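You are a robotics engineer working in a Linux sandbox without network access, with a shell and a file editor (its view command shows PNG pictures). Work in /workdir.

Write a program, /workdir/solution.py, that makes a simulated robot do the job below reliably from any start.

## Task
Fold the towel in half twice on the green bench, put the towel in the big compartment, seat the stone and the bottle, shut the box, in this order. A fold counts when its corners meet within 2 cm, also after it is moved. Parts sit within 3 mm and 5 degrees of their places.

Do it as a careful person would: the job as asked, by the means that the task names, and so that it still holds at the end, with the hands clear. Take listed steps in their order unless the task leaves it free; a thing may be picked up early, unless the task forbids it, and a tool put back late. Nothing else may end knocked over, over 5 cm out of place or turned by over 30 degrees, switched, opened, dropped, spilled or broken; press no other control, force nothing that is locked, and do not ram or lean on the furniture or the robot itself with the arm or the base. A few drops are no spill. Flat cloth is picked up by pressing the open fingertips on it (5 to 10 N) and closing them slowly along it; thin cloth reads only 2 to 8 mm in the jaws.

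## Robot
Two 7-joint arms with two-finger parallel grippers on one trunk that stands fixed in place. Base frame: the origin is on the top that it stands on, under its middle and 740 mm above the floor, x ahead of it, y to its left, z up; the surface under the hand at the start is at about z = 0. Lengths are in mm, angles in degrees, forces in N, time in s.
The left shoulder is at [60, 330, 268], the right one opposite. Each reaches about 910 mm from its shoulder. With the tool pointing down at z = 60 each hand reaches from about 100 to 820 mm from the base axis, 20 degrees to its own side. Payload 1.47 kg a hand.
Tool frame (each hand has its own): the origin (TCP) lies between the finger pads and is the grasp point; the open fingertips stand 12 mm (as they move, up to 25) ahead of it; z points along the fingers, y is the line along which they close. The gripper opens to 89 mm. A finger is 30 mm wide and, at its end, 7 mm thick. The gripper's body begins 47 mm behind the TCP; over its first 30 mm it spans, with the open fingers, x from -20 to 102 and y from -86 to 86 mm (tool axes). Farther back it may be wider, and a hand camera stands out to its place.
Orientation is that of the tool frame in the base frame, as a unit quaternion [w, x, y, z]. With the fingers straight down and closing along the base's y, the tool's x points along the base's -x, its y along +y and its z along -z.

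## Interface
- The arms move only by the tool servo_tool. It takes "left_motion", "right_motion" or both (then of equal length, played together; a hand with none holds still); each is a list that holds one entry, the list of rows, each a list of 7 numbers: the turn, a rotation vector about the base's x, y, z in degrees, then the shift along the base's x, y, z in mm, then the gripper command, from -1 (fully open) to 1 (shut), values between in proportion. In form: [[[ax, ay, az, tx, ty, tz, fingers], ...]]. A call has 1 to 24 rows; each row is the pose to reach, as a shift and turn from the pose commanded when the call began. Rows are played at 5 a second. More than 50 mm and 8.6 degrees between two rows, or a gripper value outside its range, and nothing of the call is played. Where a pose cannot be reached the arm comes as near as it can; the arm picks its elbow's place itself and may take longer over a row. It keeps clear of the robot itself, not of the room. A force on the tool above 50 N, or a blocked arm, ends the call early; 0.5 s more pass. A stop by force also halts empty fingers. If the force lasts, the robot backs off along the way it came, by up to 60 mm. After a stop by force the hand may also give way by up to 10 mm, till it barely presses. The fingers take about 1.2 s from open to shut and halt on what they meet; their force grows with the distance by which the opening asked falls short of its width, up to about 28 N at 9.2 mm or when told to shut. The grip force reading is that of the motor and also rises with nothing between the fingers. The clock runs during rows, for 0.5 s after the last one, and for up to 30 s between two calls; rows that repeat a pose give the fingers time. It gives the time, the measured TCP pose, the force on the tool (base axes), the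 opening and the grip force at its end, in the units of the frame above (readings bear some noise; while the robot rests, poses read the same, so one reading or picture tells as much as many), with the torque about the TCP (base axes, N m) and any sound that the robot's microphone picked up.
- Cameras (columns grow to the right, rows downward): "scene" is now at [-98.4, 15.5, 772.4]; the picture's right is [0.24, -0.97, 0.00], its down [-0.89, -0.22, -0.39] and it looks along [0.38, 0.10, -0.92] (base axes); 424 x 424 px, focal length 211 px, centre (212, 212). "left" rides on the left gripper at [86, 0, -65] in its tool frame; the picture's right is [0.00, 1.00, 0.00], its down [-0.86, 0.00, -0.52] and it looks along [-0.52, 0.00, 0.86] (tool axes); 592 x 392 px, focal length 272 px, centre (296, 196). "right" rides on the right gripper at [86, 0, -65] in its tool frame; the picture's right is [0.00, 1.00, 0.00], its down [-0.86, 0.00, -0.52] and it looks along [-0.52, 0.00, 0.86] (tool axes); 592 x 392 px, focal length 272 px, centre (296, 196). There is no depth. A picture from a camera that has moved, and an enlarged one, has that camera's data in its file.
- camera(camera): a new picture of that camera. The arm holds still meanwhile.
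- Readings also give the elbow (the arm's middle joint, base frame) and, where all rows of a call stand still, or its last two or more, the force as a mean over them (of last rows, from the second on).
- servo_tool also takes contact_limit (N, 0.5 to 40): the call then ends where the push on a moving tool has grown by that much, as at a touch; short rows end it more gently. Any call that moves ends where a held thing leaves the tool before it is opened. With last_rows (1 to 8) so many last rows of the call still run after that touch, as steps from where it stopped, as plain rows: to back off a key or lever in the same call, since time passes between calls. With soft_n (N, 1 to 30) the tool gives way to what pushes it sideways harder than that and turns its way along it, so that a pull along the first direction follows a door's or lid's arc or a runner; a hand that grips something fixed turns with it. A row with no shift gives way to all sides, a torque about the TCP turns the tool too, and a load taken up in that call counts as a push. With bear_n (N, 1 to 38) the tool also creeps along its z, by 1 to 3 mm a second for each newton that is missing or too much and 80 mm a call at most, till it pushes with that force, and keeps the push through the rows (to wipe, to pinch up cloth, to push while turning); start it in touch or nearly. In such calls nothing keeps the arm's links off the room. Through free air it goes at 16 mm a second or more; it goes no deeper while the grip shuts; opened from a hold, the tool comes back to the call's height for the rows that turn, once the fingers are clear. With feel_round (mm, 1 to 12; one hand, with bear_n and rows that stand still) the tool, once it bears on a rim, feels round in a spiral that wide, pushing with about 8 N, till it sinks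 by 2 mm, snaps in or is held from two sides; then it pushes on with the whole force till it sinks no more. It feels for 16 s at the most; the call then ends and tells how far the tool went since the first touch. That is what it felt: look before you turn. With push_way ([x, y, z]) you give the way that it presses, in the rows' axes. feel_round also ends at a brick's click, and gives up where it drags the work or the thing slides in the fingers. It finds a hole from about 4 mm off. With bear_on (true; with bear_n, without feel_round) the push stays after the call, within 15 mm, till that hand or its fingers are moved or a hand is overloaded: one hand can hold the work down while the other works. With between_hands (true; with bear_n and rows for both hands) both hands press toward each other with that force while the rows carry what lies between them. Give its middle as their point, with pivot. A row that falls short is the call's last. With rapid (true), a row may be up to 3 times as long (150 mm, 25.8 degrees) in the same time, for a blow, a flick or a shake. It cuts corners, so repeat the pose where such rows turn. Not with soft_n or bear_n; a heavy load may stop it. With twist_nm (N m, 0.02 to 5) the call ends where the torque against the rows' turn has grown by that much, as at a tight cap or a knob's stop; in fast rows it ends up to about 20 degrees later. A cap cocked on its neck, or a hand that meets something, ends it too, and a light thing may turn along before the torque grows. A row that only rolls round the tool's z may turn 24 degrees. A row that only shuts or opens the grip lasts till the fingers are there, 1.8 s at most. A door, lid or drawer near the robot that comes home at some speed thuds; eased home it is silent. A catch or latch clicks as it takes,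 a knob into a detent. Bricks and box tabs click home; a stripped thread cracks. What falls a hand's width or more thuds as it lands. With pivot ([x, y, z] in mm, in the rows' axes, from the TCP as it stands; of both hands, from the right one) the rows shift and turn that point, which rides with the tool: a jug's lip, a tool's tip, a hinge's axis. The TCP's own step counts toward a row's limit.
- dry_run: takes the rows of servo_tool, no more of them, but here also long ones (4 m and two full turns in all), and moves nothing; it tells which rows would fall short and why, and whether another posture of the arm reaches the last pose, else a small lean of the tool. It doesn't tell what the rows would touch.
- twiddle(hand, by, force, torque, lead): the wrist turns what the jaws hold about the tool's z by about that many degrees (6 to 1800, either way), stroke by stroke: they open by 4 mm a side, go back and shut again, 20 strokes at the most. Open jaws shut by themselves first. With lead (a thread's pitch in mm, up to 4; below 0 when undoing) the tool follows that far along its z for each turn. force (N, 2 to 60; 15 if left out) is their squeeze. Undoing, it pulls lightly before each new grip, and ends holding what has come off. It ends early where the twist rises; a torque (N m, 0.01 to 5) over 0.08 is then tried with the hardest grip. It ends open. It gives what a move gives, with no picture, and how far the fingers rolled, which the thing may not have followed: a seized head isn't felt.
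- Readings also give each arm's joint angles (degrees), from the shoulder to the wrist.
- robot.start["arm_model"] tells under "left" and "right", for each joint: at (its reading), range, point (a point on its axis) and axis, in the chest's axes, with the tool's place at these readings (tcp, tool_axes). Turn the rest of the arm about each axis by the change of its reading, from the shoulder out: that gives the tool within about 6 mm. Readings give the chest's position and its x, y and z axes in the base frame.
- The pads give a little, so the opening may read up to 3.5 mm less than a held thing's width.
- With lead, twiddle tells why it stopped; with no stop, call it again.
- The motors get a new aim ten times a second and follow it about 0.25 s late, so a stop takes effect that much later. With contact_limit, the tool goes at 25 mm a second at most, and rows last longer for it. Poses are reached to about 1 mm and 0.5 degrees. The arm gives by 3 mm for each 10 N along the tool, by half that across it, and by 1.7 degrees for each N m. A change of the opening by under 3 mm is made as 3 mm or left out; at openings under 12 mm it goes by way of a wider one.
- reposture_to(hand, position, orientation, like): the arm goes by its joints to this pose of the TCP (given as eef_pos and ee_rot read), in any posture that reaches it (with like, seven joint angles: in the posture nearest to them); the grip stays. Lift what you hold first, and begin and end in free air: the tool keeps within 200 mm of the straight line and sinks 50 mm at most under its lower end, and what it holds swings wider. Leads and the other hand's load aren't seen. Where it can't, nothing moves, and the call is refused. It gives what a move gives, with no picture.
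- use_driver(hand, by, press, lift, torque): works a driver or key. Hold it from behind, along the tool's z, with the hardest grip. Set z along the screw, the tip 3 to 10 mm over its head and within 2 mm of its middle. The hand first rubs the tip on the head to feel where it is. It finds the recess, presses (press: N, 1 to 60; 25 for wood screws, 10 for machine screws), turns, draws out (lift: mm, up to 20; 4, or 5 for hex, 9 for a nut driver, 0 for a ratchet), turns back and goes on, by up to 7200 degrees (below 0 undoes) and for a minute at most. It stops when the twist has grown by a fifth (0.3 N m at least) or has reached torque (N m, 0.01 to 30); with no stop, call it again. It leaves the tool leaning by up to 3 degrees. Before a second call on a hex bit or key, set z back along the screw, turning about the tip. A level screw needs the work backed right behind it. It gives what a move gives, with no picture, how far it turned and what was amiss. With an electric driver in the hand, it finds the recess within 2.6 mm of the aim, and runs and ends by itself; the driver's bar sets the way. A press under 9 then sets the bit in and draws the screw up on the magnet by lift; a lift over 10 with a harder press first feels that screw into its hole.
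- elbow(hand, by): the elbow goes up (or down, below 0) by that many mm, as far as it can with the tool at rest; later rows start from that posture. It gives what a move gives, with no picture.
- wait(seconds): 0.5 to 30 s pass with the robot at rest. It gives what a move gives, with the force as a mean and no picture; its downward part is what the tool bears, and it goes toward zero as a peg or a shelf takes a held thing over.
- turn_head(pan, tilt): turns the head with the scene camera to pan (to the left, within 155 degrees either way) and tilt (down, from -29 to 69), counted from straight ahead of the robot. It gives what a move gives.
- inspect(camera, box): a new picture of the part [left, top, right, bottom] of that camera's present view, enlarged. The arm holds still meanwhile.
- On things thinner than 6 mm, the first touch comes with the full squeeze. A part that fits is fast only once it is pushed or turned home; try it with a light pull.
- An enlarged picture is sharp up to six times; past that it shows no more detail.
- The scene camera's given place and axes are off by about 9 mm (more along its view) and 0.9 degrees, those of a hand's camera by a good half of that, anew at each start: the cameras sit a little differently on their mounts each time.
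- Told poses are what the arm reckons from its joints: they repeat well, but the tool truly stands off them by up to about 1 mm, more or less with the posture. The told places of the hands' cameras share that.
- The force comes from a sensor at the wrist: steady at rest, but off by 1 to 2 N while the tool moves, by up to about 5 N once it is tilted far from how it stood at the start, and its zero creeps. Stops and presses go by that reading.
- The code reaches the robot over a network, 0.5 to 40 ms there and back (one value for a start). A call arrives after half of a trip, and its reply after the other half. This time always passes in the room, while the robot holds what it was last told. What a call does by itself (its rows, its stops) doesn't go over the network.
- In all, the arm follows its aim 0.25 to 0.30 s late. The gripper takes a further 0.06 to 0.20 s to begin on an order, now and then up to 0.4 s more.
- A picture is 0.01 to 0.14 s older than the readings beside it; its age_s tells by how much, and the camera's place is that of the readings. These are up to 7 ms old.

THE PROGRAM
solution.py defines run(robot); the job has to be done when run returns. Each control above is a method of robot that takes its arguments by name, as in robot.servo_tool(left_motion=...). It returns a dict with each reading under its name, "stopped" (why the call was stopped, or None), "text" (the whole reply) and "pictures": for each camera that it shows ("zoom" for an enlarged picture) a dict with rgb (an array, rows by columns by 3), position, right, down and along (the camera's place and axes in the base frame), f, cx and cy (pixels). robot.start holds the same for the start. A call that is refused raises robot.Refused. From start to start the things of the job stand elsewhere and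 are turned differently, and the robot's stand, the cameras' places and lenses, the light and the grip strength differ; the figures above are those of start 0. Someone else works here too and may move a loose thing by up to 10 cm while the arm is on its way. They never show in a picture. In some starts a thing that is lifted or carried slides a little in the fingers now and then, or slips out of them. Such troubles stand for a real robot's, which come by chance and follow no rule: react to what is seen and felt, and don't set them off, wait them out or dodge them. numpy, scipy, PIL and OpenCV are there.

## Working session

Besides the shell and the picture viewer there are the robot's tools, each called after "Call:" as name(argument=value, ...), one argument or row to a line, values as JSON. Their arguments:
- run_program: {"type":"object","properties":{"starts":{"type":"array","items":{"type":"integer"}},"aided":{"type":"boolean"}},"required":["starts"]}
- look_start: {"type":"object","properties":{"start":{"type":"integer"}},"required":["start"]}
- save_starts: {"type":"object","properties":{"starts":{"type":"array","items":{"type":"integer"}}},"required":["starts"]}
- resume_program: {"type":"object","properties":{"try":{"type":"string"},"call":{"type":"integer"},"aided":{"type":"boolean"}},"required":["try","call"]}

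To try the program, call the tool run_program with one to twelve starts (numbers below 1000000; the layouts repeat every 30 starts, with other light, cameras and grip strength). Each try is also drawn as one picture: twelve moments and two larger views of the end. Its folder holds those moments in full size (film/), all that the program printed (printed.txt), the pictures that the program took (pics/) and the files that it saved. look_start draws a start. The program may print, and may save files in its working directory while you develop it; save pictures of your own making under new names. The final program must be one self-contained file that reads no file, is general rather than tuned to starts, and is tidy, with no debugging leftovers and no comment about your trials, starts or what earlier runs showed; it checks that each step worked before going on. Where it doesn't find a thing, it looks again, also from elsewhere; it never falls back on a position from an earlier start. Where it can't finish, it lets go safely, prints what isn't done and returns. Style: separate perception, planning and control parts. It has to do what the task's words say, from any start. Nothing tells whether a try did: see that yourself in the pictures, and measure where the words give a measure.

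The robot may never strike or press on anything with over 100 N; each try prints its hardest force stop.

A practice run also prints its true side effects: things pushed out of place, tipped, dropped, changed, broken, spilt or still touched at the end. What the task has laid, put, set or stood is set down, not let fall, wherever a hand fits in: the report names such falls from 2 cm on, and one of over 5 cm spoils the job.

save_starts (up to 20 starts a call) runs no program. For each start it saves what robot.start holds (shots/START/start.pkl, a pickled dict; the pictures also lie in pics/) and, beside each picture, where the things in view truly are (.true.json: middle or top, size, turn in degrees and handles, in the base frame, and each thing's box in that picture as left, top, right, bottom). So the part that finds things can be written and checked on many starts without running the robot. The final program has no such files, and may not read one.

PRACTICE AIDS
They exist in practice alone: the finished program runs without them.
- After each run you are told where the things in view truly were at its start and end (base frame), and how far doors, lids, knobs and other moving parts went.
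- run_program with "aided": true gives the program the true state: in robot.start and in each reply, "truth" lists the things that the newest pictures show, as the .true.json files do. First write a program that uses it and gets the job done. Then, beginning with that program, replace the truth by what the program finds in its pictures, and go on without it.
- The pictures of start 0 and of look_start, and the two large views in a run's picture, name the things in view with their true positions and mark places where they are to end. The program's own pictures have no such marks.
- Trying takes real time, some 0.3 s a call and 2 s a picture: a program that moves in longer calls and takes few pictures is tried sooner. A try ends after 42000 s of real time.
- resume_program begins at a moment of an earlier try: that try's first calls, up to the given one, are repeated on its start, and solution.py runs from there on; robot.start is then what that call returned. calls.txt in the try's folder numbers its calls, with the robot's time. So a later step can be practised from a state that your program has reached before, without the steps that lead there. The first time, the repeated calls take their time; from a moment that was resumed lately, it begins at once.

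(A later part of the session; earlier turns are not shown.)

```bash
cd /workdir && sed -n '474,757p' src/g_strokes.py | awk '/def /{p=0} /def (_scoop|_stow|feeling|_land|_berth|berth|_box|_carry|_deliver|__init__)/{p=1} p' | head -150; sed -n '474,757p' src/g_strokes.py | grep "def "
```

```text
    def __init__(self, room, box, edges):
        room = room.without("towel", *SEATS)
        self.box, self.compartment, self.room = box.prism, compartment_of(box), room.with_open_box()
        self.grid = Grid(room.bench.centre, np.ptp(room.bench.corners(), axis=0) / 2 + 60, 8.0)
        self.clearance = room.clearance(self.grid.points)
        self.edges = edges[self._lane(edges, np.arange(30, 211, 30)).min(0) > 0]
        self.frames, self.stations, self.meetings, self.berths = {}, {}, {}, {}
        self.in_the_way = {"stone": 5.0, "bottle": 5.0, "lid": 10.0}

    def _berths(self, stroke):
        """The berths for a scooped stroke, the (stance, tilts) pairs that may make it, and for each pair its cost at each berth."""
        if stroke not in self.berths:
            berths, pairs = placed(self.edges, -OVERHANG, -stroke.sheet.centre[1]), list(itertools.product(stroke.stances, stroke.tilts))
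            costs = np.array([self._scooping(stroke, berths, *pair) for pair in pairs])
            costs += tightness(5 * self._lane(self.edges, np.arange(40.0, stroke.length, 30.0)).min(0))
            if stroke.kind == "flip":
                costs += np.min([self._costs(hold) for hold in stroke.next_holds(berths)], axis=0).clip(max=200.0) / 4
            self.berths[stroke] = berths, pairs, costs - costs.min(initial=999.0)
        return self.berths[stroke]

    def _scooping(self, stroke, berths, stance, tilts):
        """What it costs a stance to scoop the towel up at these berths and to lay it down."""
        keys = [(12.0, 60.0, tilts[0], FULL_OPENING), (52.0, 2.0, SCOOP_TILT, FULL_OPENING), (SCOOP_DEPTH, 95.0, tilts[0], 3.0)]
        keys += [(*key, 3.0) for key in stroke.scoop_keys(*tilts)[::4 if stroke.kind == "flip" else 3]]
        if stroke.kind == "flip":
            keys.append((stroke.length, 60.0, tilts[1], 30.0))
            laying = self.feeling(stance[0].reversed, placed(berths, stroke.length, 0.0, 180.0), -stroke.side)
        else:
            laying = self._workable(stroke, stance)[1].min(initial=np.inf)
        return self._passing(stance, [(*stroke.frames(berths, along), *rest) for along, *rest in keys]) + laying + stroke.tilts.index(tilts)

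    def feeling(self, jaw, frames, side):
        """What it costs a jaw to feel the tips of a twice folded towel that lies to that side of these frames."""
        keys = [(placed(frames, along, aside * side), height, -12.0, 3.0) for along, aside, height in ((12, 4, 12), (12, -25, 85))]
        return self._passing((replace(jaw, lean=0.0),), keys) / 2

    def _scoop(self, stroke, berth, stance, tilts):
        """The course of a scooped stroke from a berth on, or None."""
        states = [stroke.state(berth, *key) for key in stroke.scoop_keys(*tilts)]
        joints = postures_at(stance, states[0])
        if way_margin(stance, joints, states, self.room) <= 0:
            return None
        return Course(stroke, stance, berth, states[:13], states[13:], 0.0) if stroke.kind == "flip" else self.onward(stroke, stance, states, joints, {})

    def __init__(self, room, box, edges):
    def shun(self, name):
    def _lane(self, edges, depths):
    def pushing(self):
    def _berths(self, stroke):
    def _scooping(self, stroke, berths, stance, tilts):
    def feeling(self, jaw, frames, side):
    def _meeting(self, pinch, jaw):
    def _sheets(stroke, frames):
    def _free_frames(self, stroke):
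    def _workable(self, stroke, stance):
    def _poise_at(self, stroke, stance, frames, key):
    def _passing(self, stance, keys):
    def _taking(self, hold, stance):
    def _crowding(self, points, loose, share=1.0):
    def _docking(self, hold, loose):
    def _costs(self, hold, loose=None):
    def onward(self, stroke, stance, carry, joints, loose, dread=1.0):
    def halving(self, meeting, loose):
    def spreading(self, hand, top, loose):
    def _course(self, hold, stance, carry, loose):
    def _scoop(self, stroke, berth, stance, tilts):
    def _slides(self, start, steps, costs):
    def _pushes(self, hold, loose):
    def _shifts(self, hold, towel, loose):
        def rims(part):
        def squeeze(part):
    def courses(self, holds, towel, loose, shifts_made):
```

```bash
cd /workdir && sed -n '474,757p' src/g_strokes.py | awk '/    def /{p=0} /def (_free_frames|_workable|_poise_at|_passing|onward|_docking|_costs|_pushes|_slides|_shifts|rims|squeeze|courses)/{p=1} p'; sed -n 316,378p src/g_strokes.py
```

```text
    def _free_frames(self, stroke):
        """The stations at which the cloth has room, how much, and the cost of the strokes that would follow."""
        if stroke.kind == "stow":
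            middles = np.array([(*self.compartment.centre, self.compartment.yaw + turned) for turned in range(0, 360, 90)])
            return placed(middles, -64.0, -68.0 * stroke.side), np.full(4, 99.0), np.zeros(4)
        frames = np.array(list(itertools.product(range(0, 680, 22), range(-506, 507, 22), range(0, 360, 15))), float)
        middles = placed(frames, stroke.sheet.centre[0])[:, :2]
        frames = frames[np.max([norm(middles - SHOULDER[hand][:2]) for hand in HANDS], axis=0) < 760]
        inland = np.minimum(self.clearance, -self.room.bench.distance(self.grid.points) - 28)
        margins = self.grid.read(inland, self._sheets(stroke, frames), -99.0).min(1)
        free = np.flatnonzero(margins > 0)
        free = free[np.linspace(0, len(free) - 1, min(len(free), 2500)).astype(int)]
        onward = np.array([self._costs(hold) for hold in stroke.next_holds(frames[free])])
        onward = np.minimum(onward - onward.min(initial=999.0), 2 * self.SHIFTING)
        return frames[free], margins[free], onward.min(0)

    def _workable(self, stroke, stance):
        """The stations at which a stance can make a stroke, their costs and the hands' difference in winding."""
        if stroke not in self.frames:
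            self.frames[stroke] = self._free_frames(stroke)
        if (stroke, stance) not in self.stations:
            (frames, margins, onward), first = self.frames[stroke], None
            for key in ((stroke.way[-1][0] - stroke.release[1], 45.0), *stroke.way[::-1]):
                _, margin, winding = self._poise_at(stroke, stance, frames, key)
                first = winding if first is None else first
                keep = (margin > 0) & (winding == first).all(0)
                frames, margins, onward, first = frames[keep], np.minimum(margins, margin)[keep], onward[keep], first[:, keep]
            if stroke.kind == "stow" and len(frames):
                ways = np.moveaxis([self._poise_at(stroke, stance, frames, key)[0] for key in stroke.way], 2, 0)
                margins = np.minimum(margins, [way_margin(stance, postures_at(stance, way[0]), way, self.room) - 3 for way in ways])
                onward = self.feeling(*stance, frames, stroke.side).clip(max=20.0)
            self.stations[stroke, stance] = frames, tightness(margins) + onward, first[0] - first[-1]
        return self.stations[stroke, stance]

    def _poise_at(self, stroke, stance, frames, key):
        along, height = key
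        tilts, opening = (TILTS, 3.0) if height > 50 else ({"spread": TILTS[:3], "halve": (20.0, 5.0), "stow": (0.0, 15.0, -15.0)}[stroke.kind], 30.0)
        if stroke is HALVE and key == HALVE.way[SIGHTING]:
            tilts = TILTS[::2]
        return poise(stance, stroke.frames(frames, along), height, tilts, self.room, opening)

    def _passing(self, stance, keys):
        """What it costs a hand to pass one (frames, height, tilt, opening) after another."""
        _, margins, turns = zip(*(poise(stance, [frames], height, [tilt], self.room, opening) for frames, height, tilt, opening in keys))
        return tightness(np.min(margins, axis=0) * (np.ptp(turns, axis=0)[0] == 0)) + stance[0].lean / 8

    def _docking(self, hold, loose):
        """For a scoop's hold with an array of frames: the cost of each way by each berth, and whether one slide gets there."""
        berths, _, costs = self._berths(hold.stroke)
        offsets, inwards = hold.bites[0][:, None] - berths, direction(berths[:, 2])
        run, aside, turned = (offsets[..., :2] * inwards).sum(-1), np.abs((offsets[..., :2] * left_of(inwards)).sum(-1)), np.abs(wrap(offsets[..., 2]))
        pushing = self.pushing[np.searchsorted(self.RUNS[:-1], run), np.arange(len(berths))]
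        lined_up = (turned < 16) & (aside < 16) & (run < self.RUNS[-1]) & np.isfinite(pushing)
        ways = np.where(lined_up, pushing + run / 60, self.pushing[5] + 3 * self.SHIFTING + np.hypot(run - 200, aside) / 20) + turned / 12
        lanes = np.concatenate([self._sheets(hold.stroke, placed(berths, ahead)) for ahead in (0.0, 90.0)], -2)
        return ways + costs.min(0) + 2 * self._crowding(lanes, loose, 0.3), lined_up

    def _costs(self, hold, loose=None):
        """For holds with arrays of frames: the cost of the stroke in the best stance."""
        if hold.stroke.scooped:
            return self._docking(hold, loose or {})[0].min(1, initial=np.inf)
        return np.min([self._taking(hold, stance)[1] for stance in hold.stroke.stances], axis=0)

    def onward(self, stroke, stance, carry, joints, loose, dread=1.0):
        """The best course for jaws that start from these postures and first pass the states `carry`, or None.

        `dread` weighs the cost of having loose things in the way.
        """
        frames, costs, twists = self._workable(stroke, stance)
        winding, sheets = windings(stance, carry[0], [joints[jaw.hand] for jaw in stance]), self._sheets(stroke, frames)
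        costs = np.where(twists == winding[0] - winding[-1], costs + norm(frames[:, :2] - carry[0][0, :2]) / 150, np.inf)
        costs += dread * self._crowding(sheets, loose)
        for _ in range(12):
            if not np.isfinite(costs).any():
                break
            best = costs.argmin()
            keys = [self._poise_at(stroke, stance, frames[best:best + 1], key) for key in stroke.way]
            unwind = 360.0 * (keys[0][2][0, 0] - winding[0])
            lay = [states[:, 0] + [0, 0, unwind, 0, 0] for states, _, _ in keys]
            middle = glide([carry[-1], lay[0]], 10.0)
            middle = middle[len(middle) // 2]
            middle[:, 3] = lay[0][:, 3]
            leaving = np.c_[placed(lay[-1], -stroke.release[1]), lay[-1][:, 3:] + [60.0, 0]]
            for pull in (0.0, 0.3, 0.6):
                via = middle + np.r_[pull * ((420.0, 0.0) - middle[:, :2].mean(0)), 0, 0, 0]
                if way_margin(stance, joints, [*carry, via, *lay, leaving], self.room) > 0:
                    return Course(stroke, stance, frames[best] + [0, 0, unwind], [*carry, via, lay[0]], lay[1:], costs[best])
            costs[(norm(frames[:, :2] - frames[best, :2]) < 40) & (np.abs(wrap(frames[:, 2] - frames[best, 2])) < 20)] = np.inf
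        return None

    def _slides(self, start, steps, costs):
        """Courses that slide the towel, pressed at the frame `start`, by the best of some steps for each stance."""
        for stance, turned in itertools.product(SHIFT.stances, self.HANDLE_TURNS) if len(steps) else ():
            totals = costs + self._passing(stance, [(start + part * steps + [0, 0, turned], 0.0, 0.0, SHIFT.opening) for part in (0, 0.5, 1)])
            states = [np.r_[start + part * steps[totals.argmin()] + [0, 0, turned], 0.0, 0.0][None] for part in (0, 1)]
            if np.isfinite(totals.min()) and way_margin(stance, postures_at(stance, states[0]), states, self.room, SHIFT.opening) > 0:
                yield Course(SHIFT, stance, states[1][0, :3], states[:1], states[1:], totals.min())

    def _pushes(self, hold, loose):
        """Courses that slide the towel straight to a berth and scoop it up there."""
        stroke, (frame,) = hold.stroke, hold.bites
        berths, pairs, scooping = self._berths(stroke)
        (costs,), (lined_up,) = self._docking(replace(hold, bites=[frame[None]]), loose)
        for index in np.flatnonzero(lined_up & np.isfinite(costs)):
            for pair in np.argsort(scooping[:, index])[:np.isfinite(scooping[:, index]).sum()]:
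                if sequel := self._scoop(stroke, berths[index], *pairs[pair]):
                    step = stroke.handle(berths[index]) - stroke.handle(frame)
                    slides = self._slides(stroke.handle(frame), np.r_[step[:2], wrap(step[2])][None], costs[[index]])
                    yield from (replace(slide, sequel=sequel) for slide in slides)
                    break
                scooping[pair, norm(berths - berths[index]) < 45] = np.inf

    def _shifts(self, hold, towel, loose):
        """Courses that slide the towel to where a hold can be taken with room to spare."""
        if towel.overlaps(self.box):
            return []
        if hold.stroke.scooped:
            self._berths(hold.stroke)[2][:, self._docking(replace(hold, bites=[hold.bites[0][None]]), loose)[1][0]] += self.SHIFTING / 2
        start = np.r_[towel.prism.centre, hold.bites[0][2]]
        steps = np.array(list(itertools.product(range(-360, 361, 24), range(-360, 361, 24), range(-180, 181, 18))), float)
        steps[:, 2] += wrap(self.room.bench.yaw - start[2], 18.0)
        allowed, rim = -8.0 if hold.stroke.scooped else 30.0, at_height(towel.outline[::20], 0.0)

        def rims(part):
            return np.stack([moved(point, start, start + part * steps) for point in rim], 1)

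        def squeeze(part):
            return -self.grid.read(self.clearance, rims(part), -99.0).min(1)

        steps = steps[(squeeze(1.0) < allowed - 7 * hold.stroke.scooped) & (norm(steps) > 20)]
        first, *midway, last = (squeeze(part) for part in np.linspace(0, 1, 10))
        midway = np.max(midway, axis=0)
        costs = norm(steps[:, :2]) / 40 + np.abs(steps[:, 2]) / 16 + 0.2 * (midway.clip(0) + (last + 10).clip(0))
        costs += 2 * self._crowding(np.concatenate([rims(part) for part in (0.3, 0.6, 1.0)], 1), loose, 0.3)
        keep = midway < np.maximum(1.5 * allowed, first + 5)
        steps, costs = steps[keep], costs[keep]
        for slip in np.array([(0, 0, 0), (18, 18, 12), (-18, -18, 12), (18, -18, -12), (-18, 18, -12)]) / (1 + hold.stroke.scooped):
            costs = costs + self._costs(hold.moved(start, start + steps + slip), loose).clip(max=90.0 if any(slip) else np.inf) / (8 if any(slip) else 1.2)
            keep = np.argsort(costs)[:min(np.isfinite(costs).sum(), 400)]
            steps, costs = steps[keep], costs[keep]
        return self._slides(start, steps, costs * 0.75 + hold.cost)

    def courses(self, holds, towel, loose, shifts_made):
        """Courses for these holds or towards them, the most promising first. `loose` has the things that can be put aside."""
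        options = [(course.cost, None, None, course) for hold in holds if hold.stroke.scooped for course in self._pushes(hold, loose)]
        for stroke in {hold.stroke for hold in holds if not hold.stroke.scooped}:
            group = [hold for hold in holds if hold.stroke == stroke]
            for stance in stroke.stances:
                carry, costs = self._taking(Hold(stroke, list(np.swapaxes([hold.bites for hold in group], 0, 1))), stance)
                options += [(group[index].cost + costs[index], group[index], stance, [states[:, index] for states in carry])
                            for index in np.flatnonzero(np.isfinite(costs))]
        shifting = self.SHIFTING * (1 + shifts_made)
        options += [(hold.cost + shifting + 15, hold, None, None) for hold in sorted(holds, key=lambda hold: hold.cost)[:4]]
        while options:
            options.sort(key=lambda option: -option[0])
            cost, hold, stance, carry = options.pop()
            if hold is None:
                yield carry
            elif stance is None:
                options += [(course.cost + shifting, None, None, course) for course in self._shifts(hold, towel, loose)]
            elif course := self._course(hold, stance, carry, loose):
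                yield replace(course, cost=cost)


def arm_margin(hand, joints, room, opening):
    """How far a working arm is from its limits and from the room."""
    tool = arm_chain(hand, joints)[2]
    prisms = [prism for prism in (*room.prisms.values(), *FEET[:2], *FEET[4:]) if (tool.point[..., 2] < prism.height + 100).any()]
    points = gripper_points(opening)
    from_shoulder = (norm(arm_spheres(hand, joints) - SHOULDER[other(hand)]) - SPHERE_RADII).min(-1)
    return np.min([3 * (joint_slack(joints) - 3), reach_slack(joints) - 3, room_gap(hand, joints, room.walls) - 13,
                   3 * things_gap(tool, points, prisms), things_gap(tool, points, FEET[2:4]) - 21,
                   *np.nan_to_num([from_shoulder - 148, 2 * (80 - np.abs(joints[..., 4])), 3 * (joints[..., 5] - 4)])], axis=0)


def pair_margin(joints):
    """How far the working arms are from each other, or the one from the resting other."""
    gap = arms_gap({**{hand: resting_posture(hand) for hand in HANDS}, **joints})
    return 5 * (gap - 4) if len(joints) == 2 else 2 * (gap - 33)


def poise(stance, frames, height, tilts, room, opening=3.0):
    """Tilts each jaw at its frames so as to give its arm most room. Returns the states, the margins and the windings.

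    A winding counts the full turns by which a wrist differs from its jaw's facing; it cannot change on the way.
    """
    frames = np.array(frames)
    states = np.concatenate([frames, np.broadcast_to([height, 0.0], frames.shape[:2] + (2,))], -1)
    joints, margins = np.full(frames.shape[:2] + (7,), np.nan), np.full(frames.shape[:2], -99.0)
    for (index, jaw), tilt in itertools.product(enumerate(stance), tilts):
        tight = np.flatnonzero((margins[index] < 25) & (margins[:index] > 0).all(0))
        trial = upright_posture(jaw.hand, jaw.pose(np.c_[states[index, tight, :4], np.full(len(tight), tilt)], opening))
        tight, trial = tight[np.isfinite(trial[:, 0])], trial[np.isfinite(trial[:, 0])]
        margin = arm_margin(jaw.hand, trial, room, opening)
        better = margin > margins[index, tight] + 4
        states[index, tight[better], 4] = tilt
        joints[index, tight[better]], margins[index, tight[better]] = trial[better], margin[better]
    margin = np.minimum(margins.min(0), pair_margin({jaw.hand: postures for jaw, postures in zip(stance, joints)}))
    return states, margin, windings(stance, states, joints)


def windings(stance, states, joints):
    turns = [(posture[..., 0] - posture[..., 6] - state[..., 2] + 90 * jaw.side + 180) / 360
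             for jaw, state, posture in zip(stance, states, joints)]
    return np.nan_to_num(np.round(turns)).astype(int)


def tightness(margin):
    """The cost of working with so little room."""
    return np.where(margin > 0, 100 / (np.clip(margin, 0, 40) + 4), np.inf)


def glide(states, step):
    """Closely spaced states of the jaws through the given ones; two jaws turn about their middle."""
    rows = []
    for start, goal in zip(states, states[1:]):
        turned = (goal - start)[:, 2].mean()
        middles = start[:, :2].mean(0), goal[:, :2].mean(0)
        spokes = start[:, :2] - middles[0], (goal[:, :2] - middles[1]) @ turn(2, turned)[:2, :2]
        length = norm((goal - start)[:, [0, 1, 3]].mean(0)) + abs(np.radians(turned)) * norm(spokes).max() + norm(spokes[1] - spokes[0]).max()
        for part in np.linspace(0, 1, int(max(length / step, norm((goal - start)[:, [2, 4]]).max() / 7)) + 2)[1:]:
            state = start + (goal - start) * part
            state[:, :2] = state[:, :2].mean(0) + (spokes[0] + (spokes[1] - spokes[0]) * part) @ turn(2, -turned * part)[:2, :2]
            rows.append(state)
    return np.array(rows)
```

```bash
cd /workdir/dev && cat > t47.py <<'EOF'
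from off import *
for run in ['215_start241','215_start251','215_start259','208_start221','208_start229','215_start253','215_start254']:
    f=sorted(glob.glob(f'/workdir/runs/{run}/s[0-9]*.pkl'))[0]; path=f.split('runs/')[1]; room,things=room_of(path); d=pickle.load(open(f,'rb'))
    P=StrokePlanner(room,things['box'],d['edges']); print(run)
    for stroke in STOWS.values():
        for stance in stroke.stances:
            frames,costs,_=P._workable(stroke,stance)
            for fr,c in zip(frames,costs):
                if np.isfinite(c): print('  ',stroke.side,stance[0].hand[0],stance[0].side,stance[0].lean,fr.round(),round(c,1),'margins',[[round(poise(stance,stroke.frames(fr[None],a),h,[t],P.room,30.)[1][0]) for t in (15,0,-5,-10,-15)] for a,h in stroke.way[-2:]],'tilts',[int(P._poise_at(stroke,stance,fr[None],k)[0][0,0,4]) for k in stroke.way])
EOF
python3 t47.py
```

```text
215_start241
   1 r 1 0.0 [  62. -626.  -38.] 5.3 margins [[-18, 7, 18, 30, 42], [-19, 1, 12, 23, 36]] tilts [0, 0, 0, 0, -15, -15]
   1 r 1 0.0 [ 168. -704.   52.] 23.2 margins [[38, 30, 23, 16, -24], [2, 32, 25, 11, -13]] tilts [20, 20, 20, 20, 0, 0]
   1 r 1 0.0 [ 246. -597.  142.] 24.8 margins [[38, 16, 4, -7, -15], [2, 20, 8, -2, -264]] tilts [20, 20, 20, 20, 15, 0]
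   1 r 1 0.0 [ 140. -519.  232.] 27.3 margins [[-23, -9, -1, 8, 18], [-24, -14, -6, 3, 13]] tilts [0, 0, 0, -20, -15, -15]
   1 r -1 0.0 [  62. -626.  -38.] 5.3 margins [[-18, 7, 18, 30, 42], [-19, 1, 12, 23, 36]] tilts [0, 0, 0, 0, -15, -15]
   1 r -1 0.0 [ 168. -704.   52.] 4.7 margins [[38, 30, 23, 17, 14], [2, 32, 25, 20, 18]] tilts [0, 20, 20, 20, 0, 0]
   1 r -1 0.0 [ 246. -597.  142.] 24.8 margins [[38, 16, 4, -7, -15], [2, 20, 8, -2, -264]] tilts [20, 20, 20, 20, 15, 0]
   1 r -1 0.0 [ 140. -519.  232.] 27.3 margins [[-23, -9, -1, 8, 18], [-24, -14, -6, 3, 13]] tilts [0, 0, 0, -20, -15, -15]
   1 r 1 24.0 [  62. -626.  -38.] 4.2 margins [[-16, 51, 67, 70, 54], [-22, 37, 51, 51, 51]] tilts [0, 0, 0, 0, 0, 0]
   1 r 1 24.0 [ 168. -704.   52.] 23.6 margins [[34, 32, 12, -8, -18], [0, 33, 12, -10, -16]] tilts [20, 20, 20, 0, 0, 0]
   1 r 1 24.0 [ 246. -597.  142.] 26.7 margins [[34, 6, -4, -12, -16], [0, 14, 5, 0, -28]] tilts [20, 40, 40, 20, 15, 0]
   1 r -1 24.0 [  62. -626.  -38.] 8.5 margins [[-82, -15, -5, 6, 18], [-92, -16, -8, 2, 13]] tilts [0, 0, 0, -20, -15, -15]
   1 r -1 24.0 [ 168. -704.   52.] 21.6 margins [[24, 0, -264, -62, -65], [0, 6, -264, -71, -85]] tilts [40, 40, 40, 40, 15, 0]
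   1 r -1 24.0 [ 246. -597.  142.] 22.9 margins [[34, 58, 49, 30, 5], [0, 37, 48, 24, -2]] tilts [0, 0, 0, 0, 0, 0]
   1 r -1 24.0 [ 140. -519.  232.] 22.6 margins [[-5, 22, 43, 61, 72], [3, 17, 38, 58, 68]] tilts [0, 0, 0, 0, -15, -15]
   -1 r 1 0.0 [ 145. -519.  -38.] 24.5 margins [[-40, -10, 3, 15, 28], [-264, -16, -4, 9, 21]] tilts [0, 0, 0, -20, -15, -15]
   -1 r 1 0.0 [  61. -620.   52.] 28.6 margins [[38, 8, 0, -7, -11], [2, 11, 2, -4, -22]] tilts [20, 40, 20, 20, 15, 0]
   -1 r 1 0.0 [ 163. -705.  142.] 4.8 margins [[38, 30, 19, 9, 3], [2, 34, 23, 14, 10]] tilts [0, 20, 20, 20, 0, 0]
   -1 r 1 0.0 [ 247. -603.  232.] 5.0 margins [[4, 15, 22, 30, 39], [3, 11, 18, 26, 35]] tilts [0, 0, 0, 0, -15, -15]
   -1 r -1 0.0 [ 145. -519.  -38.] 24.5 margins [[-40, -10, 3, 15, 28], [-264, -16, -4, 9, 21]] tilts [0, 0, 0, -20, -15, -15]
   -1 r -1 0.0 [  61. -620.   52.] 28.3 margins [[38, 8, 0, -7, -11], [2, 11, 2, -4, -6]] tilts [0, 40, 20, 20, 15, 0]
   -1 r -1 0.0 [ 163. -705.  142.] 4.8 margins [[38, 30, 19, 9, 3], [2, 34, 23, 14, 10]] tilts [0, 20, 20, 20, 0, 0]
   -1 r -1 0.0 [ 247. -603.  232.] 5.0 margins [[0, 15, 22, 30, 39], [3, 11, 18, 26, 35]] tilts [0, 0, 0, 0, -15, -15]
   -1 r 1 24.0 [ 145. -519.  -38.] 23.1 margins [[-8, 37, 46, 56, 66], [-19, 32, 41, 50, 60]] tilts [0, 0, 0, 0, 0, 0]
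   -1 r 1 24.0 [  61. -620.   52.] 23.0 margins [[34, 38, 17, -5, -20], [0, 37, 16, -7, -17]] tilts [20, 20, 20, 0, 0, 0]
   -1 r 1 24.0 [ 163. -705.  142.] 6.0 margins [[34, 13, 5, 0, -264], [0, 21, 15, -10, -85]] tilts [20, 40, 40, 20, 15, 0]
   -1 r -1 24.0 [ 145. -519.  -38.] 33.3 margins [[-54, -25, -13, -1, 12], [-41, -28, -17, -6, 6]] tilts [0, 0, -20, -20, -15, -15]
   -1 r -1 24.0 [ 163. -705.  142.] 4.2 margins [[34, 64, 44, 22, -2], [0, 37, 41, 18, -7]] tilts [0, 0, 0, 0, 0, 0]
   -1 r -1 24.0 [ 247. -603.  232.] 4.8 margins [[-4, 18, 37, 55, 54], [3, 13, 33, 51, 51]] tilts [0, 0, 0, 0, -15, -15]
215_start251
   1 r 1 0.0 [ 362. -613.  116.] 4.7 margins [[38, 49, 36, 23, -264], [2, 39, 40, 26, -264]] tilts [0, 20, 20, 0, 0, 0]
   1 r 1 0.0 [ 301. -496.  206.] 24.2 margins [[38, 22, 18, 16, 16], [2, 22, 19, 17, 18]] tilts [0, 0, 20, 20, 15, 0]
   1 r 1 0.0 [ 184. -558.  296.] 4.3 margins [[-264, 13, 27, 42, 56], [-264, 6, 20, 34, 49]] tilts [0, 0, 0, 0, -15, -15]
   1 r -1 0.0 [ 246. -674.   26.] 4.0 margins [[38, 42, 45, 49, 55], [2, 39, 43, 47, 52]] tilts [0, 0, 0, 0, 0, 0]
   1 r -1 0.0 [ 362. -613.  116.] 4.7 margins [[38, 49, 36, 23, -264], [2, 39, 40, 26, -264]] tilts [0, 20, 20, 0, 0, 0]
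   1 r -1 0.0 [ 301. -496.  206.] 24.3 margins [[38, 22, 1, -14, 16], [2, 22, 2, -10, 18]] tilts [20, 20, 20, 20, 15, 0]
   1 r -1 0.0 [ 184. -558.  296.] 4.3 margins [[-264, 13, 27, 42, 56], [-264, 6, 20, 34, 49]] tilts [0, 0, 0, 0, -15, -15]
   1 r 1 24.0 [ 246. -674.   26.] 4.8 margins [[17, -10, 9, 26, 43], [0, -13, 6, 25, 42]] tilts [0, 0, -20, -20, -15, -15]
   1 r 1 24.0 [ 362. -613.  116.] 4.6 margins [[34, 69, 71, 54, 28], [0, 37, 51, 48, 20]] tilts [0, 0, 0, 0, 0, 0]
   1 r 1 24.0 [ 184. -558.  296.] 4.0 margins [[-10, 20, 32, 44, 54], [-11, 14, 26, 38, 51]] tilts [0, 0, 0, 0, -15, -15]
   1 r -1 24.0 [ 362. -613.  116.] 5.1 margins [[34, 48, 37, 28, 17], [0, 37, 45, 30, 3]] tilts [20, 20, 20, 0, 0, 0]
   1 r -1 24.0 [ 301. -496.  206.] 28.4 margins [[34, 6, -13, -15, 5], [0, 8, -12, -15, 6]] tilts [20, 20, 20, 20, 15, 0]
   1 r -1 24.0 [ 184. -558.  296.] 4.4 margins [[12, 40, 52, 64, 76], [8, 35, 46, 57, 70]] tilts [0, 0, 0, 0, 0, 0]
   -1 r 1 0.0 [ 186. -552.   26.] 23.8 margins [[15, 6, 17, 22, 28], [2, 0, 15, 20, 26]] tilts [0, 0, 0, -20, -15, -15]
   -1 r 1 0.0 [ 240. -673.  116.] 7.0 margins [[38, 43, 29, 15, -264], [2, 39, 34, 21, -264]] tilts [0, 20, 20, 0, 0, 0]
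   -1 r 1 0.0 [ 361. -618.  206.] 3.9 margins [[38, 49, 45, 44, 44], [2, 39, 46, 44, 45]] tilts [0, 0, 0, 0, 0, 0]
   -1 r 1 0.0 [ 306. -498.  296.] 3.9 margins [[-264, 20, 34, 48, 62], [-264, 14, 27, 41, 55]] tilts [0, 0, 0, 0, -15, -15]
   -1 r -1 0.0 [ 186. -552.   26.] 23.8 margins [[15, 14, 17, 22, 28], [2, 12, 15, 20, 26]] tilts [0, 0, 0, -20, -15, -15]
   -1 r -1 0.0 [ 240. -673.  116.] 7.0 margins [[38, 43, 29, 15, -264], [2, 39, 34, 21, -264]] tilts [0, 20, 20, 0, 0, 0]
   -1 r -1 0.0 [ 361. -618.  206.] 23.7 margins [[38, 26, -5, -10, 23], [2, 31, -4, -7, 29]] tilts [20, 20, 20, 20, 0, 0]
   -1 r -1 0.0 [ 306. -498.  296.] 3.9 margins [[-264, 20, 34, 48, 62], [-264, 14, 27, 41, 55]] tilts [0, 0, 0, 0, -15, -15]
   -1 r 1 24.0 [ 186. -552.   26.] 22.9 margins [[20, -8, 11, 30, 48], [0, -12, 8, 28, 47]] tilts [0, 0, -20, -20, -15, -15]
   -1 r 1 24.0 [ 240. -673.  116.] 6.3 margins [[34, 68, 57, 47, 37], [0, 37, 53, 53, 26]] tilts [0, 20, 0, 0, 0, 0]
   -1 r 1 24.0 [ 306. -498.  296.] 4.1 margins [[-8, 18, 30, 42, 55], [-9, 13, 24, 36, 49]] tilts [0, 0, 0, 0, -15, -15]
   -1 r -1 24.0 [ 240. -673.  116.] 6.6 margins [[34, 50, 38, 29, 21], [0, 37, 45, 37, 17]] tilts [20, 20, 20, 0, 0, 0]
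   -1 r -1 24.0 [ 306. -498.  296.] 3.8 margins [[18, 55, 66, 70, 54], [4, 50, 51, 51, 51]] tilts [0, 0, 0, 0, 0, 0]
215_start259
   1 r 1 0.0 [ 155. -512.  -89.] 24.6 margins [[-264, -11, 2, 14, 27], [-264, -17, -5, 8, 21]] tilts [0, 0, 0, -20, -15, -15]
   1 r 1 0.0 [ 163. -644.    1.] 5.1 margins [[3, 14, 21, 29, 38], [2, 10, 17, 25, 33]] tilts [0, 0, 0, 0, -15, -15]
   1 r 1 0.0 [ 295. -637.   91.] 4.8 margins [[38, 29, 18, 8, 1], [2, 33, 22, 12, 9]] tilts [0, 20, 20, 20, 0, 0]
   1 r 1 0.0 [ 287. -505.  181.] 23.7 margins [[38, 7, -2, -8, -12], [41, 9, 1, -5, -7]] tilts [0, 40, 20, 20, 15, 15]
   1 r -1 0.0 [ 155. -512.  -89.] 24.6 margins [[-264, -11, 2, 14, 27], [-264, -17, -5, 8, 21]] tilts [0, 0, 0, -20, -15, -15]
   1 r -1 0.0 [ 163. -644.    1.] 5.1 margins [[4, 14, 21, 29, 38], [2, 10, 17, 25, 33]] tilts [0, 0, 0, 0, -15, -15]
   1 r -1 0.0 [ 295. -637.   91.] 4.8 margins [[38, 29, 18, 8, 1], [2, 33, 22, 12, 9]] tilts [0, 20, 20, 20, 0, 0]
   1 r -1 0.0 [ 287. -505.  181.] 23.5 margins [[38, 7, -2, -8, -12], [41, 9, 1, -5, -23]] tilts [20, 40, 20, 20, 15, 15]
   1 r 1 24.0 [ 155. -512.  -89.] 32.8 margins [[-56, -25, -13, 0, 12], [-43, -28, -17, -5, 7]] tilts [0, 0, 0, -20, -15, -15]
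   1 r 1 24.0 [ 163. -644.    1.] 5.0 margins [[-2, 16, 35, 54, 54], [0, 12, 32, 51, 51]] tilts [0, 0, 0, 0, -15, -15]
   1 r 1 24.0 [ 295. -637.   91.] 4.1 margins [[34, 65, 45, 23, -1], [0, 37, 43, 19, -6]] tilts [0, 0, 0, 0, 0, 0]
   1 r -1 24.0 [ 155. -512.  -89.] 23.3 margins [[-6, 35, 44, 54, 64], [-18, 30, 39, 48, 58]] tilts [0, 0, 0, 0, 0, 0]
   1 r -1 24.0 [ 295. -637.   91.] 6.0 margins [[34, 13, 4, -1, -264], [0, 21, 14, -8, -86]] tilts [20, 40, 40, 20, 15, 0]
   1 r -1 24.0 [ 287. -505.  181.] 23.1 margins [[89, 36, 15, -7, -19], [91, 36, 14, -9, -16]] tilts [20, 20, 20, 0, 0, 0]
   -1 r 1 0.0 [ 291. -509.  -89.] 4.1 margins [[-20, 5, 16, 28, 41], [-21, -1, 10, 22, 34]] tilts [0, 0, 0, -20, -15, -15]
   -1 r 1 0.0 [ 159. -508.    1.] 28.3 margins [[-24, -10, -2, 6, 16], [-24, -15, -7, 2, 11]] tilts [0, 0, 0, -20, -15, -15]
   -1 r 1 0.0 [ 159. -640.   91.] 24.9 margins [[38, 15, 3, -8, -264], [2, 19, 7, -3, -264]] tilts [20, 40, 20, 20, 15, 0]
   -1 r 1 0.0 [ 291. -641.  181.] 4.9 margins [[57, 29, 22, 16, 14], [61, 31, 24, 19, 17]] tilts [0, 20, 20, 20, 0, 0]
   -1 r -1 0.0 [ 291. -509.  -89.] 4.1 margins [[-20, 5, 16, 28, 41], [-21, -1, 10, 22, 34]] tilts [0, 0, 0, -20, -15, -15]
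   -1 r -1 0.0 [ 159. -508.    1.] 28.3 margins [[-24, -10, -2, 6, 16], [-24, -15, -7, 2, 11]] tilts [0, 0, 0, -20, -15, -15]
   -1 r -1 0.0 [ 159. -640.   91.] 24.9 margins [[38, 15, 3, -8, -264], [2, 19, 7, -3, -264]] tilts [20, 40, 20, 20, 15, 0]
   -1 r -1 0.0 [ 291. -641.  181.] 23.3 margins [[57, 29, 22, 13, -21], [61, 31, 24, 8, -10]] tilts [20, 20, 20, 20, 0, 0]
   -1 r 1 24.0 [ 291. -509.  -89.] 8.4 margins [[-84, -16, -5, 6, 18], [-92, -17, -9, 2, 13]] tilts [0, 0, 0, -20, -15, -15]
   -1 r 1 24.0 [ 159. -508.    1.] 22.7 margins [[-3, 21, 41, 60, 71], [0, 15, 36, 56, 67]] tilts [0, 0, 0, 0, -15, -15]
   -1 r 1 24.0 [ 159. -640.   91.] 23.1 margins [[34, 57, 47, 31, 6], [0, 37, 50, 25, -1]] tilts [0, 0, 0, 0, 0, 0]
   -1 r 1 24.0 [ 291. -641.  181.] 7.7 margins [[22, -2, -264, -61, -65], [28, 4, -264, -71, -85]] tilts [40, 40, 40, 40, 15, 15]
   -1 r -1 24.0 [ 291. -509.  -89.] 4.0 margins [[-14, 52, 65, 75, 85], [-23, 37, 53, 67, 78]] tilts [0, 0, 0, 0, 0, 0]
   -1 r -1 24.0 [ 159. -640.   91.] 26.7 margins [[34, 6, -4, -12, -16], [0, 14, 5, 0, -25]] tilts [20, 40, 40, 20, 15, 0]
   -1 r -1 24.0 [ 291. -641.  181.] 23.0 margins [[54, 30, 11, -10, -17], [51, 31, 10, -11, -15]] tilts [20, 20, 20, 20, 0, 0]
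208_start221
   1 r 1 0.0 [ 363. -613.  116.] 4.7 margins [[38, 50, 36, 23, -264], [2, 39, 41, 26, -264]] tilts [0, 20, 20, 0, 0, 0]
   1 r 1 0.0 [ 301. -496.  206.] 24.2 margins [[38, 22, 18, 16, 16], [2, 23, 19, 17, 18]] tilts [0, 0, 20, 20, 15, 0]
   1 r 1 0.0 [ 184. -558.  296.] 4.2 margins [[-264, 14, 28, 42, 57], [-264, 6, 20, 35, 49]] tilts [0, 0, 0, 0, -15, -15]
   1 r -1 0.0 [ 246. -675.   26.] 4.0 margins [[38, 42, 45, 49, 55], [2, 39, 43, 47, 53]] tilts [0, 0, 0, 0, 0, 0]
   1 r -1 0.0 [ 363. -613.  116.] 4.7 margins [[38, 50, 36, 23, -264], [2, 39, 41, 26, -264]] tilts [0, 20, 20, 0, 0, 0]
   1 r -1 0.0 [ 301. -496.  206.] 24.2 margins [[38, 22, 1, -14, 16], [2, 23, 2, -10, 18]] tilts [20, 20, 20, 20, 15, 0]
   1 r -1 0.0 [ 184. -558.  296.] 4.2 margins [[-264, 14, 28, 42, 57], [-264, 6, 20, 35, 49]] tilts [0, 0, 0, 0, -15, -15]
   1 r 1 24.0 [ 246. -675.   26.] 4.9 margins [[17, -10, 8, 26, 43], [0, -13, 6, 24, 42]] tilts [0, 0, -20, -20, -15, -15]
   1 r 1 24.0 [ 363. -613.  116.] 4.6 margins [[34, 69, 71, 54, 28], [0, 37, 51, 48, 20]] tilts [0, 0, 0, 0, 0, 0]
   1 r 1 24.0 [ 184. -558.  296.] 4.0 margins [[-9, 20, 32, 45, 54], [-10, 15, 26, 38, 51]] tilts [0, 0, 0, 0, -15, -15]
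   1 r -1 24.0 [ 363. -613.  116.] 5.1 margins [[34, 48, 38, 29, 17], [0, 37, 45, 30, 3]] tilts [20, 20, 20, 0, 0, 0]
   1 r -1 24.0 [ 301. -496.  206.] 28.5 margins [[34, 6, -13, -15, 6], [0, 8, -13, -15, 6]] tilts [20, 20, 20, 20, 15, 0]
   1 r -1 24.0 [ 184. -558.  296.] 4.3 margins [[12, 41, 52, 64, 77], [9, 35, 46, 58, 70]] tilts [0, 0, 0, 0, 0, 0]
   -1 r 1 0.0 [ 186. -553.   26.] 23.7 margins [[15, 6, 18, 23, 28], [2, 0, 15, 20, 26]] tilts [0, 0, 0, -20, -15, -15]
   -1 r 1 0.0 [ 240. -673.  116.] 7.0 margins [[38, 43, 29, 16, -264], [2, 39, 34, 21, -264]] tilts [0, 20, 20, 0, 0, 0]
   -1 r 1 0.0 [ 361. -619.  206.] 3.9 margins [[38, 49, 45, 44, 44], [2, 39, 46, 45, 45]] tilts [0, 0, 0, 0, 0, 0]
   -1 r 1 0.0 [ 306. -498.  296.] 3.8 margins [[-264, 21, 34, 48, 63], [-264, 14, 27, 41, 56]] tilts [0, 0, 0, 0, -15, -15]
   -1 r -1 0.0 [ 186. -553.   26.] 23.7 margins [[15, 14, 18, 23, 28], [2, 12, 15, 20, 26]] tilts [0, 0, 0, -20, -15, -15]
   -1 r -1 0.0 [ 240. -673.  116.] 7.0 margins [[38, 43, 29, 16, -264], [2, 39, 34, 21, -264]] tilts [0, 20, 20, 0, 0, 0]
   -1 r -1 0.0 [ 361. -619.  206.] 23.7 margins [[38, 26, -5, -10, 23], [2, 31, -4, -7, 29]] tilts [20, 20, 20, 20, 0, 0]
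   -1 r -1 0.0 [ 306. -498.  296.] 3.8 margins [[-264, 21, 34, 48, 63], [-264, 14, 27, 41, 56]] tilts [0, 0, 0, 0, -15, -15]
   -1 r 1 24.0 [ 186. -553.   26.] 22.9 margins [[20, -9, 11, 30, 48], [0, -12, 8, 28, 46]] tilts [0, 0, -20, -20, -15, -15]
   -1 r 1 24.0 [ 240. -673.  116.] 6.3 margins [[34, 68, 57, 47, 37], [0, 37, 53, 53, 27]] tilts [0, 20, 0, 0, 0, 0]
   -1 r 1 24.0 [ 306. -498.  296.] 4.1 margins [[-8, 18, 30, 42, 55], [-8, 14, 25, 37, 49]] tilts [0, 0, 0, 0, -15, -15]
   -1 r -1 24.0 [ 240. -673.  116.] 6.6 margins [[34, 50, 39, 29, 21], [0, 37, 46, 37, 18]] tilts [20, 20, 20, 0, 0, 0]
   -1 r -1 24.0 [ 306. -498.  296.] 3.8 margins [[18, 56, 67, 70, 54], [4, 50, 51, 51, 51]] tilts [0, 0, 0, 0, 0, 0]
208_start229
   1 r 1 0.0 [ 154. -513.  -88.] 24.6 margins [[-264, -11, 2, 14, 27], [-264, -17, -5, 8, 21]] tilts [0, 0, 0, -20, -15, -15]
   1 r 1 0.0 [ 161. -645.    2.] 5.1 margins [[4, 14, 21, 29, 37], [2, 10, 17, 24, 33]] tilts [0, 0, 0, 0, -15, -15]
   1 r 1 0.0 [ 293. -637.   92.] 4.9 margins [[38, 29, 17, 7, 1], [2, 33, 21, 12, -264]] tilts [0, 20, 20, 20, 0, 0]
   1 r 1 0.0 [ 285. -505.  182.] 23.7 margins [[37, 6, -2, -8, -12], [40, 9, 0, -5, -7]] tilts [0, 40, 20, 20, 15, 15]
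   1 r -1 0.0 [ 154. -513.  -88.] 24.6 margins [[-264, -11, 2, 14, 27], [-264, -17, -5, 8, 21]] tilts [0, 0, 0, -20, -15, -15]
   1 r -1 0.0 [ 161. -645.    2.] 5.1 margins [[4, 14, 21, 29, 37], [2, 10, 17, 24, 33]] tilts [0, 0, 0, 0, -15, -15]
   1 r -1 0.0 [ 293. -637.   92.] 4.9 margins [[38, 29, 17, 7, 1], [2, 33, 21, 12, -264]] tilts [0, 20, 20, 20, 0, 0]
   1 r -1 0.0 [ 285. -505.  182.] 23.6 margins [[37, 6, -2, -8, -12], [40, 9, 0, -5, -22]] tilts [20, 40, 20, 20, 15, 15]
   1 r 1 24.0 [ 154. -513.  -88.] 32.3 margins [[-56, -24, -12, 0, 13], [-44, -28, -17, -5, 7]] tilts [0, 0, 0, -20, -15, -15]
   1 r 1 24.0 [ 161. -645.    2.] 5.1 margins [[-2, 15, 35, 53, 54], [0, 11, 31, 50, 51]] tilts [0, 0, 0, 0, -15, -15]
   1 r 1 24.0 [ 293. -637.   92.] 4.1 margins [[34, 66, 46, 23, 0], [0, 37, 43, 20, -6]] tilts [0, 0, 0, 0, 0, 0]
   1 r -1 24.0 [ 154. -513.  -88.] 23.3 margins [[-5, 34, 44, 53, 64], [-18, 29, 38, 48, 58]] tilts [0, 0, 0, 0, 0, 0]
   1 r -1 24.0 [ 293. -637.   92.] 6.0 margins [[34, 13, 4, -1, -264], [0, 21, 14, -7, -86]] tilts [20, 40, 40, 20, 15, 0]
   1 r -1 24.0 [ 285. -505.  182.] 23.2 margins [[89, 35, 14, -7, -18], [90, 35, 13, -9, -15]] tilts [20, 20, 20, 0, 0, 0]
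   -1 r 1 0.0 [ 290. -509.  -88.] 4.2 margins [[-21, 5, 16, 28, 40], [-22, -1, 10, 22, 34]] tilts [0, 0, 0, -20, -15, -15]
   -1 r 1 0.0 [ 157. -509.    2.] 28.5 margins [[-23, -10, -3, 6, 16], [-24, -15, -7, 1, 11]] tilts [0, 0, 0, -20, -15, -15]
   -1 r 1 0.0 [ 157. -641.   92.] 24.9 margins [[38, 15, 3, -9, -264], [2, 19, 7, -4, -264]] tilts [20, 40, 20, 20, 15, 0]
   -1 r 1 0.0 [ 289. -641.  182.] 4.9 margins [[57, 29, 21, 16, 14], [60, 31, 24, 19, 17]] tilts [0, 20, 20, 20, 0, 0]
   -1 r -1 0.0 [ 290. -509.  -88.] 4.2 margins [[-21, 5, 16, 28, 40], [-22, -1, 10, 22, 34]] tilts [0, 0, 0, -20, -15, -15]
   -1 r -1 0.0 [ 157. -509.    2.] 28.5 margins [[-23, -10, -3, 6, 16], [-24, -15, -7, 1, 11]] tilts [0, 0, 0, -20, -15, -15]
   -1 r -1 0.0 [ 157. -641.   92.] 24.9 margins [[38, 15, 3, -9, -264], [2, 19, 7, -4, -264]] tilts [20, 40, 20, 20, 15, 0]
   -1 r -1 0.0 [ 289. -641.  182.] 23.4 margins [[57, 29, 21, 12, -20], [60, 31, 24, 6, -9]] tilts [20, 20, 20, 20, 0, 0]
   -1 r 1 24.0 [ 290. -509.  -88.] 8.4 margins [[-264, -16, -5, 6, 18], [-92, -18, -9, 2, 13]] tilts [0, 0, 0, -20, -15, -15]
   -1 r 1 24.0 [ 157. -509.    2.] 22.8 margins [[-3, 20, 40, 59, 71], [0, 15, 36, 56, 67]] tilts [0, 0, 0, 0, -15, -15]
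   -1 r 1 24.0 [ 157. -641.   92.] 23.2 margins [[34, 56, 47, 32, 7], [0, 37, 50, 26, -1]] tilts [0, 0, 0, 0, 0, 0]
   -1 r 1 24.0 [ 289. -641.  182.] 8.0 margins [[21, -2, -264, -61, -64], [28, 3, -264, -71, -86]] tilts [40, 40, 40, 40, 15, 15]
   -1 r -1 24.0 [ 290. -509.  -88.] 4.0 margins [[-14, 53, 65, 74, 84], [-24, 37, 53, 67, 78]] tilts [0, 0, 0, 0, 0, 0]
   -1 r -1 24.0 [ 157. -641.   92.] 26.5 margins [[34, 7, -4, -12, -16], [0, 14, 5, 0, -24]] tilts [20, 40, 40, 20, 15, 0]
   -1 r -1 24.0 [ 289. -641.  182.] 23.0 margins [[54, 30, 10, -11, -16], [51, 30, 10, -12, -14]] tilts [20, 20, 20, 20, 0, 0]
215_start253
   1 r 1 0.0 [ 356. -367.  155.] 43.2 margins [[26, -16, -30, -44, -264], [2, -12, -26, -264, -264]] tilts [20, 40, 40, 20, 15, 15]
   1 r -1 0.0 [ 356. -367.  155.] 43.2 margins [[26, -16, -30, -44, -264], [2, -12, -26, -264, -264]] tilts [20, 40, 40, 20, 15, 15]
   1 r 1 24.0 [ 356. -367.  155.] 25.6 margins [[34, 12, 2, -7, -16], [0, 17, 7, -2, -10]] tilts [20, 40, 20, 20, 15, 0]
   -1 r 1 0.0 [ 299. -491.  155.] 43.2 margins [[24, -19, -33, -47, -264], [2, -15, -29, -42, -264]] tilts [40, 40, 40, 40, 15, 15]
   -1 r -1 0.0 [ 299. -491.  155.] 43.2 margins [[24, -19, -33, -47, -264], [2, -15, -29, -42, -264]] tilts [40, 40, 40, 40, 15, 15]
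   -1 l -1 24.0 [ 239. -314.  -25.] 26.2 margins [[-23, 2, 17, 33, 21], [-21, -6, 8, 24, 29]] tilts [40, 20, 20, 0, -15, -15]
   -1 r 1 24.0 [ 299. -491.  155.] 38.0 margins [[34, -1, -12, -22, -32], [0, 5, -6, -15, -23]] tilts [40, 40, 40, 20, 15, 0]
   -1 r -1 24.0 [ 239. -314.  -25.] 26.9 margins [[-39, -12, -2, 9, 20], [-43, -18, -8, 3, 14]] tilts [0, 0, 0, -20, -15, -15]
   -1 r -1 24.0 [ 299. -491.  155.] 35.7 margins [[34, 0, -11, -21, -31], [0, 5, -5, -14, -22]] tilts [40, 40, 40, 20, 15, 0]
215_start254
   1 r 1 0.0 [ 437. -366.  142.] 5.4 margins [[38, 26, 13, 3, -5], [2, 29, 17, 8, -264]] tilts [20, 20, 20, 20, 0, 0]
   1 r 1 0.0 [ 330. -289.  232.] 38.6 margins [[30, 2, -6, -11, -14], [2, 4, -4, -8, -10]] tilts [0, 40, 40, 20, 15, 0]
   1 r 1 0.0 [ 252. -396.  322.] 25.0 margins [[-264, -13, 0, 13, 26], [-264, -20, -7, 6, 19]] tilts [0, 0, 0, -20, -15, -15]
   1 r 1 0.0 [ 359. -473.  412.] 4.8 margins [[6, 12, 18, 25, 33], [5, 9, 14, 21, 29]] tilts [0, 0, 0, -20, -15, -15]
   1 r -1 0.0 [ 437. -366.  142.] 5.4 margins [[38, 26, 13, 3, -5], [2, 29, 17, 8, -264]] tilts [20, 20, 20, 20, 0, 0]
   1 r -1 0.0 [ 330. -289.  232.] 41.7 margins [[30, 2, -6, -11, -24], [2, 4, -4, -8, -10]] tilts [20, 40, 40, 20, 15, 0]
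   1 r -1 0.0 [ 252. -396.  322.] 25.0 margins [[-264, -13, 0, 13, 26], [-264, -20, -7, 6, 19]] tilts [0, 0, 0, -20, -15, -15]
   1 r -1 0.0 [ 359. -473.  412.] 4.8 margins [[6, 12, 18, 25, 33], [5, 9, 14, 21, 29]] tilts [0, 0, 0, -20, -15, -15]
   1 l 1 24.0 [ 437. -366.  142.] 23.8 margins [[-264, -264, 5, 24, 41], [-264, -264, -4, 14, 31]] tilts [0, 0, 0, -20, -15, -15]
   1 l -1 24.0 [ 252. -396.  322.] 26.2 margins [[21, 14, -5, -264, -264], [0, 23, 4, -264, -264]] tilts [40, 40, 20, 20, 15, 0]
   1 l -1 24.0 [ 359. -473.  412.] 37.0 margins [[-264, -30, -10, 3, 12], [-264, -36, -15, -2, 8]] tilts [0, 0, 0, -20, -15, -15]
   1 r 1 24.0 [ 437. -366.  142.] 4.3 margins [[34, 69, 51, 29, 4], [0, 37, 48, 24, -2]] tilts [0, 0, 0, 0, 0, 0]
   1 r 1 24.0 [ 252. -396.  322.] 28.9 margins [[-55, -21, -9, 3, 16], [-50, -26, -14, -2, 10]] tilts [0, 0, 0, -20, -15, -15]
   1 r 1 24.0 [ 359. -473.  412.] 4.2 margins [[5, 8, 28, 46, 54], [11, 4, 24, 44, 51]] tilts [0, 0, 0, -20, -15, -15]
   1 r -1 24.0 [ 437. -366.  142.] 6.2 margins [[34, 13, 4, -3, -10], [0, 21, 13, 2, -33]] tilts [20, 40, 40, 20, 15, 0]
   1 r -1 24.0 [ 330. -289.  232.] 23.5 margins [[34, 28, 7, -15, -11], [0, 28, 6, -16, -8]] tilts [20, 20, 20, 20, 0, 0]
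   1 r -1 24.0 [ 252. -396.  322.] 23.5 margins [[2, 28, 37, 48, 58], [-11, 22, 32, 42, 52]] tilts [0, 0, 0, 0, 0, -15]
   -1 l 1 0.0 [ 335. -288.  322.] 43.2 margins [[4, -264, -264, -264, -264], [2, -4, -264, -264, -264]] tilts [40, 40, 40, 20, 15, 15]
   -1 l -1 0.0 [ 335. -288.  322.] 43.2 margins [[4, -264, -264, -264, -264], [2, -4, -264, -264, -264]] tilts [40, 40, 40, 20, 15, 15]
   -1 r 1 0.0 [ 354. -474.  142.] 25.3 margins [[38, 14, 1, -11, -264], [2, 18, 5, -6, -264]] tilts [20, 40, 20, 20, 15, 0]
   -1 r 1 0.0 [ 437. -372.  232.] 5.3 margins [[38, 25, 19, 15, 13], [2, 27, 21, 17, 16]] tilts [0, 20, 20, 20, 0, 0]
   -1 r 1 0.0 [ 335. -288.  322.] 4.7 margins [[-29, 0, 12, 25, 37], [-30, -6, 6, 18, 31]] tilts [0, 0, 0, -20, -15, -15]
   -1 r 1 0.0 [ 252. -390.  412.] 34.4 margins [[-22, -13, -6, 2, 10], [-23, -17, -11, -3, 6]] tilts [0, 0, -20, -20, -15, -15]
   -1 r -1 0.0 [ 354. -474.  142.] 25.3 margins [[38, 14, 1, -11, -264], [2, 18, 5, -6, -264]] tilts [20, 40, 20, 20, 15, 0]
   -1 r -1 0.0 [ 437. -372.  232.] 23.8 margins [[38, 25, 19, -2, -8], [2, 27, 21, -7, 3]] tilts [20, 20, 20, 20, 0, 0]
   -1 r -1 0.0 [ 335. -288.  322.] 4.7 margins [[-29, 0, 12, 25, 37], [-30, -6, 6, 18, 31]] tilts [0, 0, 0, -20, -15, -15]
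   -1 r -1 0.0 [ 252. -390.  412.] 34.4 margins [[-22, -13, -6, 2, 10], [-23, -17, -11, -3, 6]] tilts [0, 0, -20, -20, -15, -15]
   -1 l -1 24.0 [ 335. -288.  322.] 23.9 margins [[34, 33, 14, -6, -264], [0, 37, 23, 3, -264]] tilts [40, 40, 20, 20, 0, 0]
   -1 r 1 24.0 [ 354. -474.  142.] 23.2 margins [[34, 51, 41, 32, 13], [0, 37, 45, 31, 4]] tilts [0, 20, 0, 0, 0, 0]
   -1 r 1 24.0 [ 335. -288.  322.] 8.4 margins [[-36, -17, -5, 7, 19], [-93, -19, -9, 2, 14]] tilts [0, 0, 0, -20, -15, -15]
   -1 r 1 24.0 [ 252. -390.  412.] 23.6 margins [[5, 12, 32, 51, 68], [12, 7, 28, 48, 64]] tilts [0, 0, 0, 0, -15, -15]
   -1 r -1 24.0 [ 354. -474.  142.] 25.6 margins [[34, 9, -1, -10, -16], [0, 17, 7, 0, -11]] tilts [20, 40, 40, 20, 15, 0]
   -1 r -1 24.0 [ 437. -372.  232.] 23.6 margins [[34, 23, 3, -18, -9], [0, 24, 3, -18, -8]] tilts [20, 20, 20, 20, 15, 0]
   -1 r -1 24.0 [ 335. -288.  322.] 4.2 margins [[-8, 48, 57, 67, 54], [-20, 37, 51, 51, 51]] tilts [0, 0, 0, 0, 0, 0]
```

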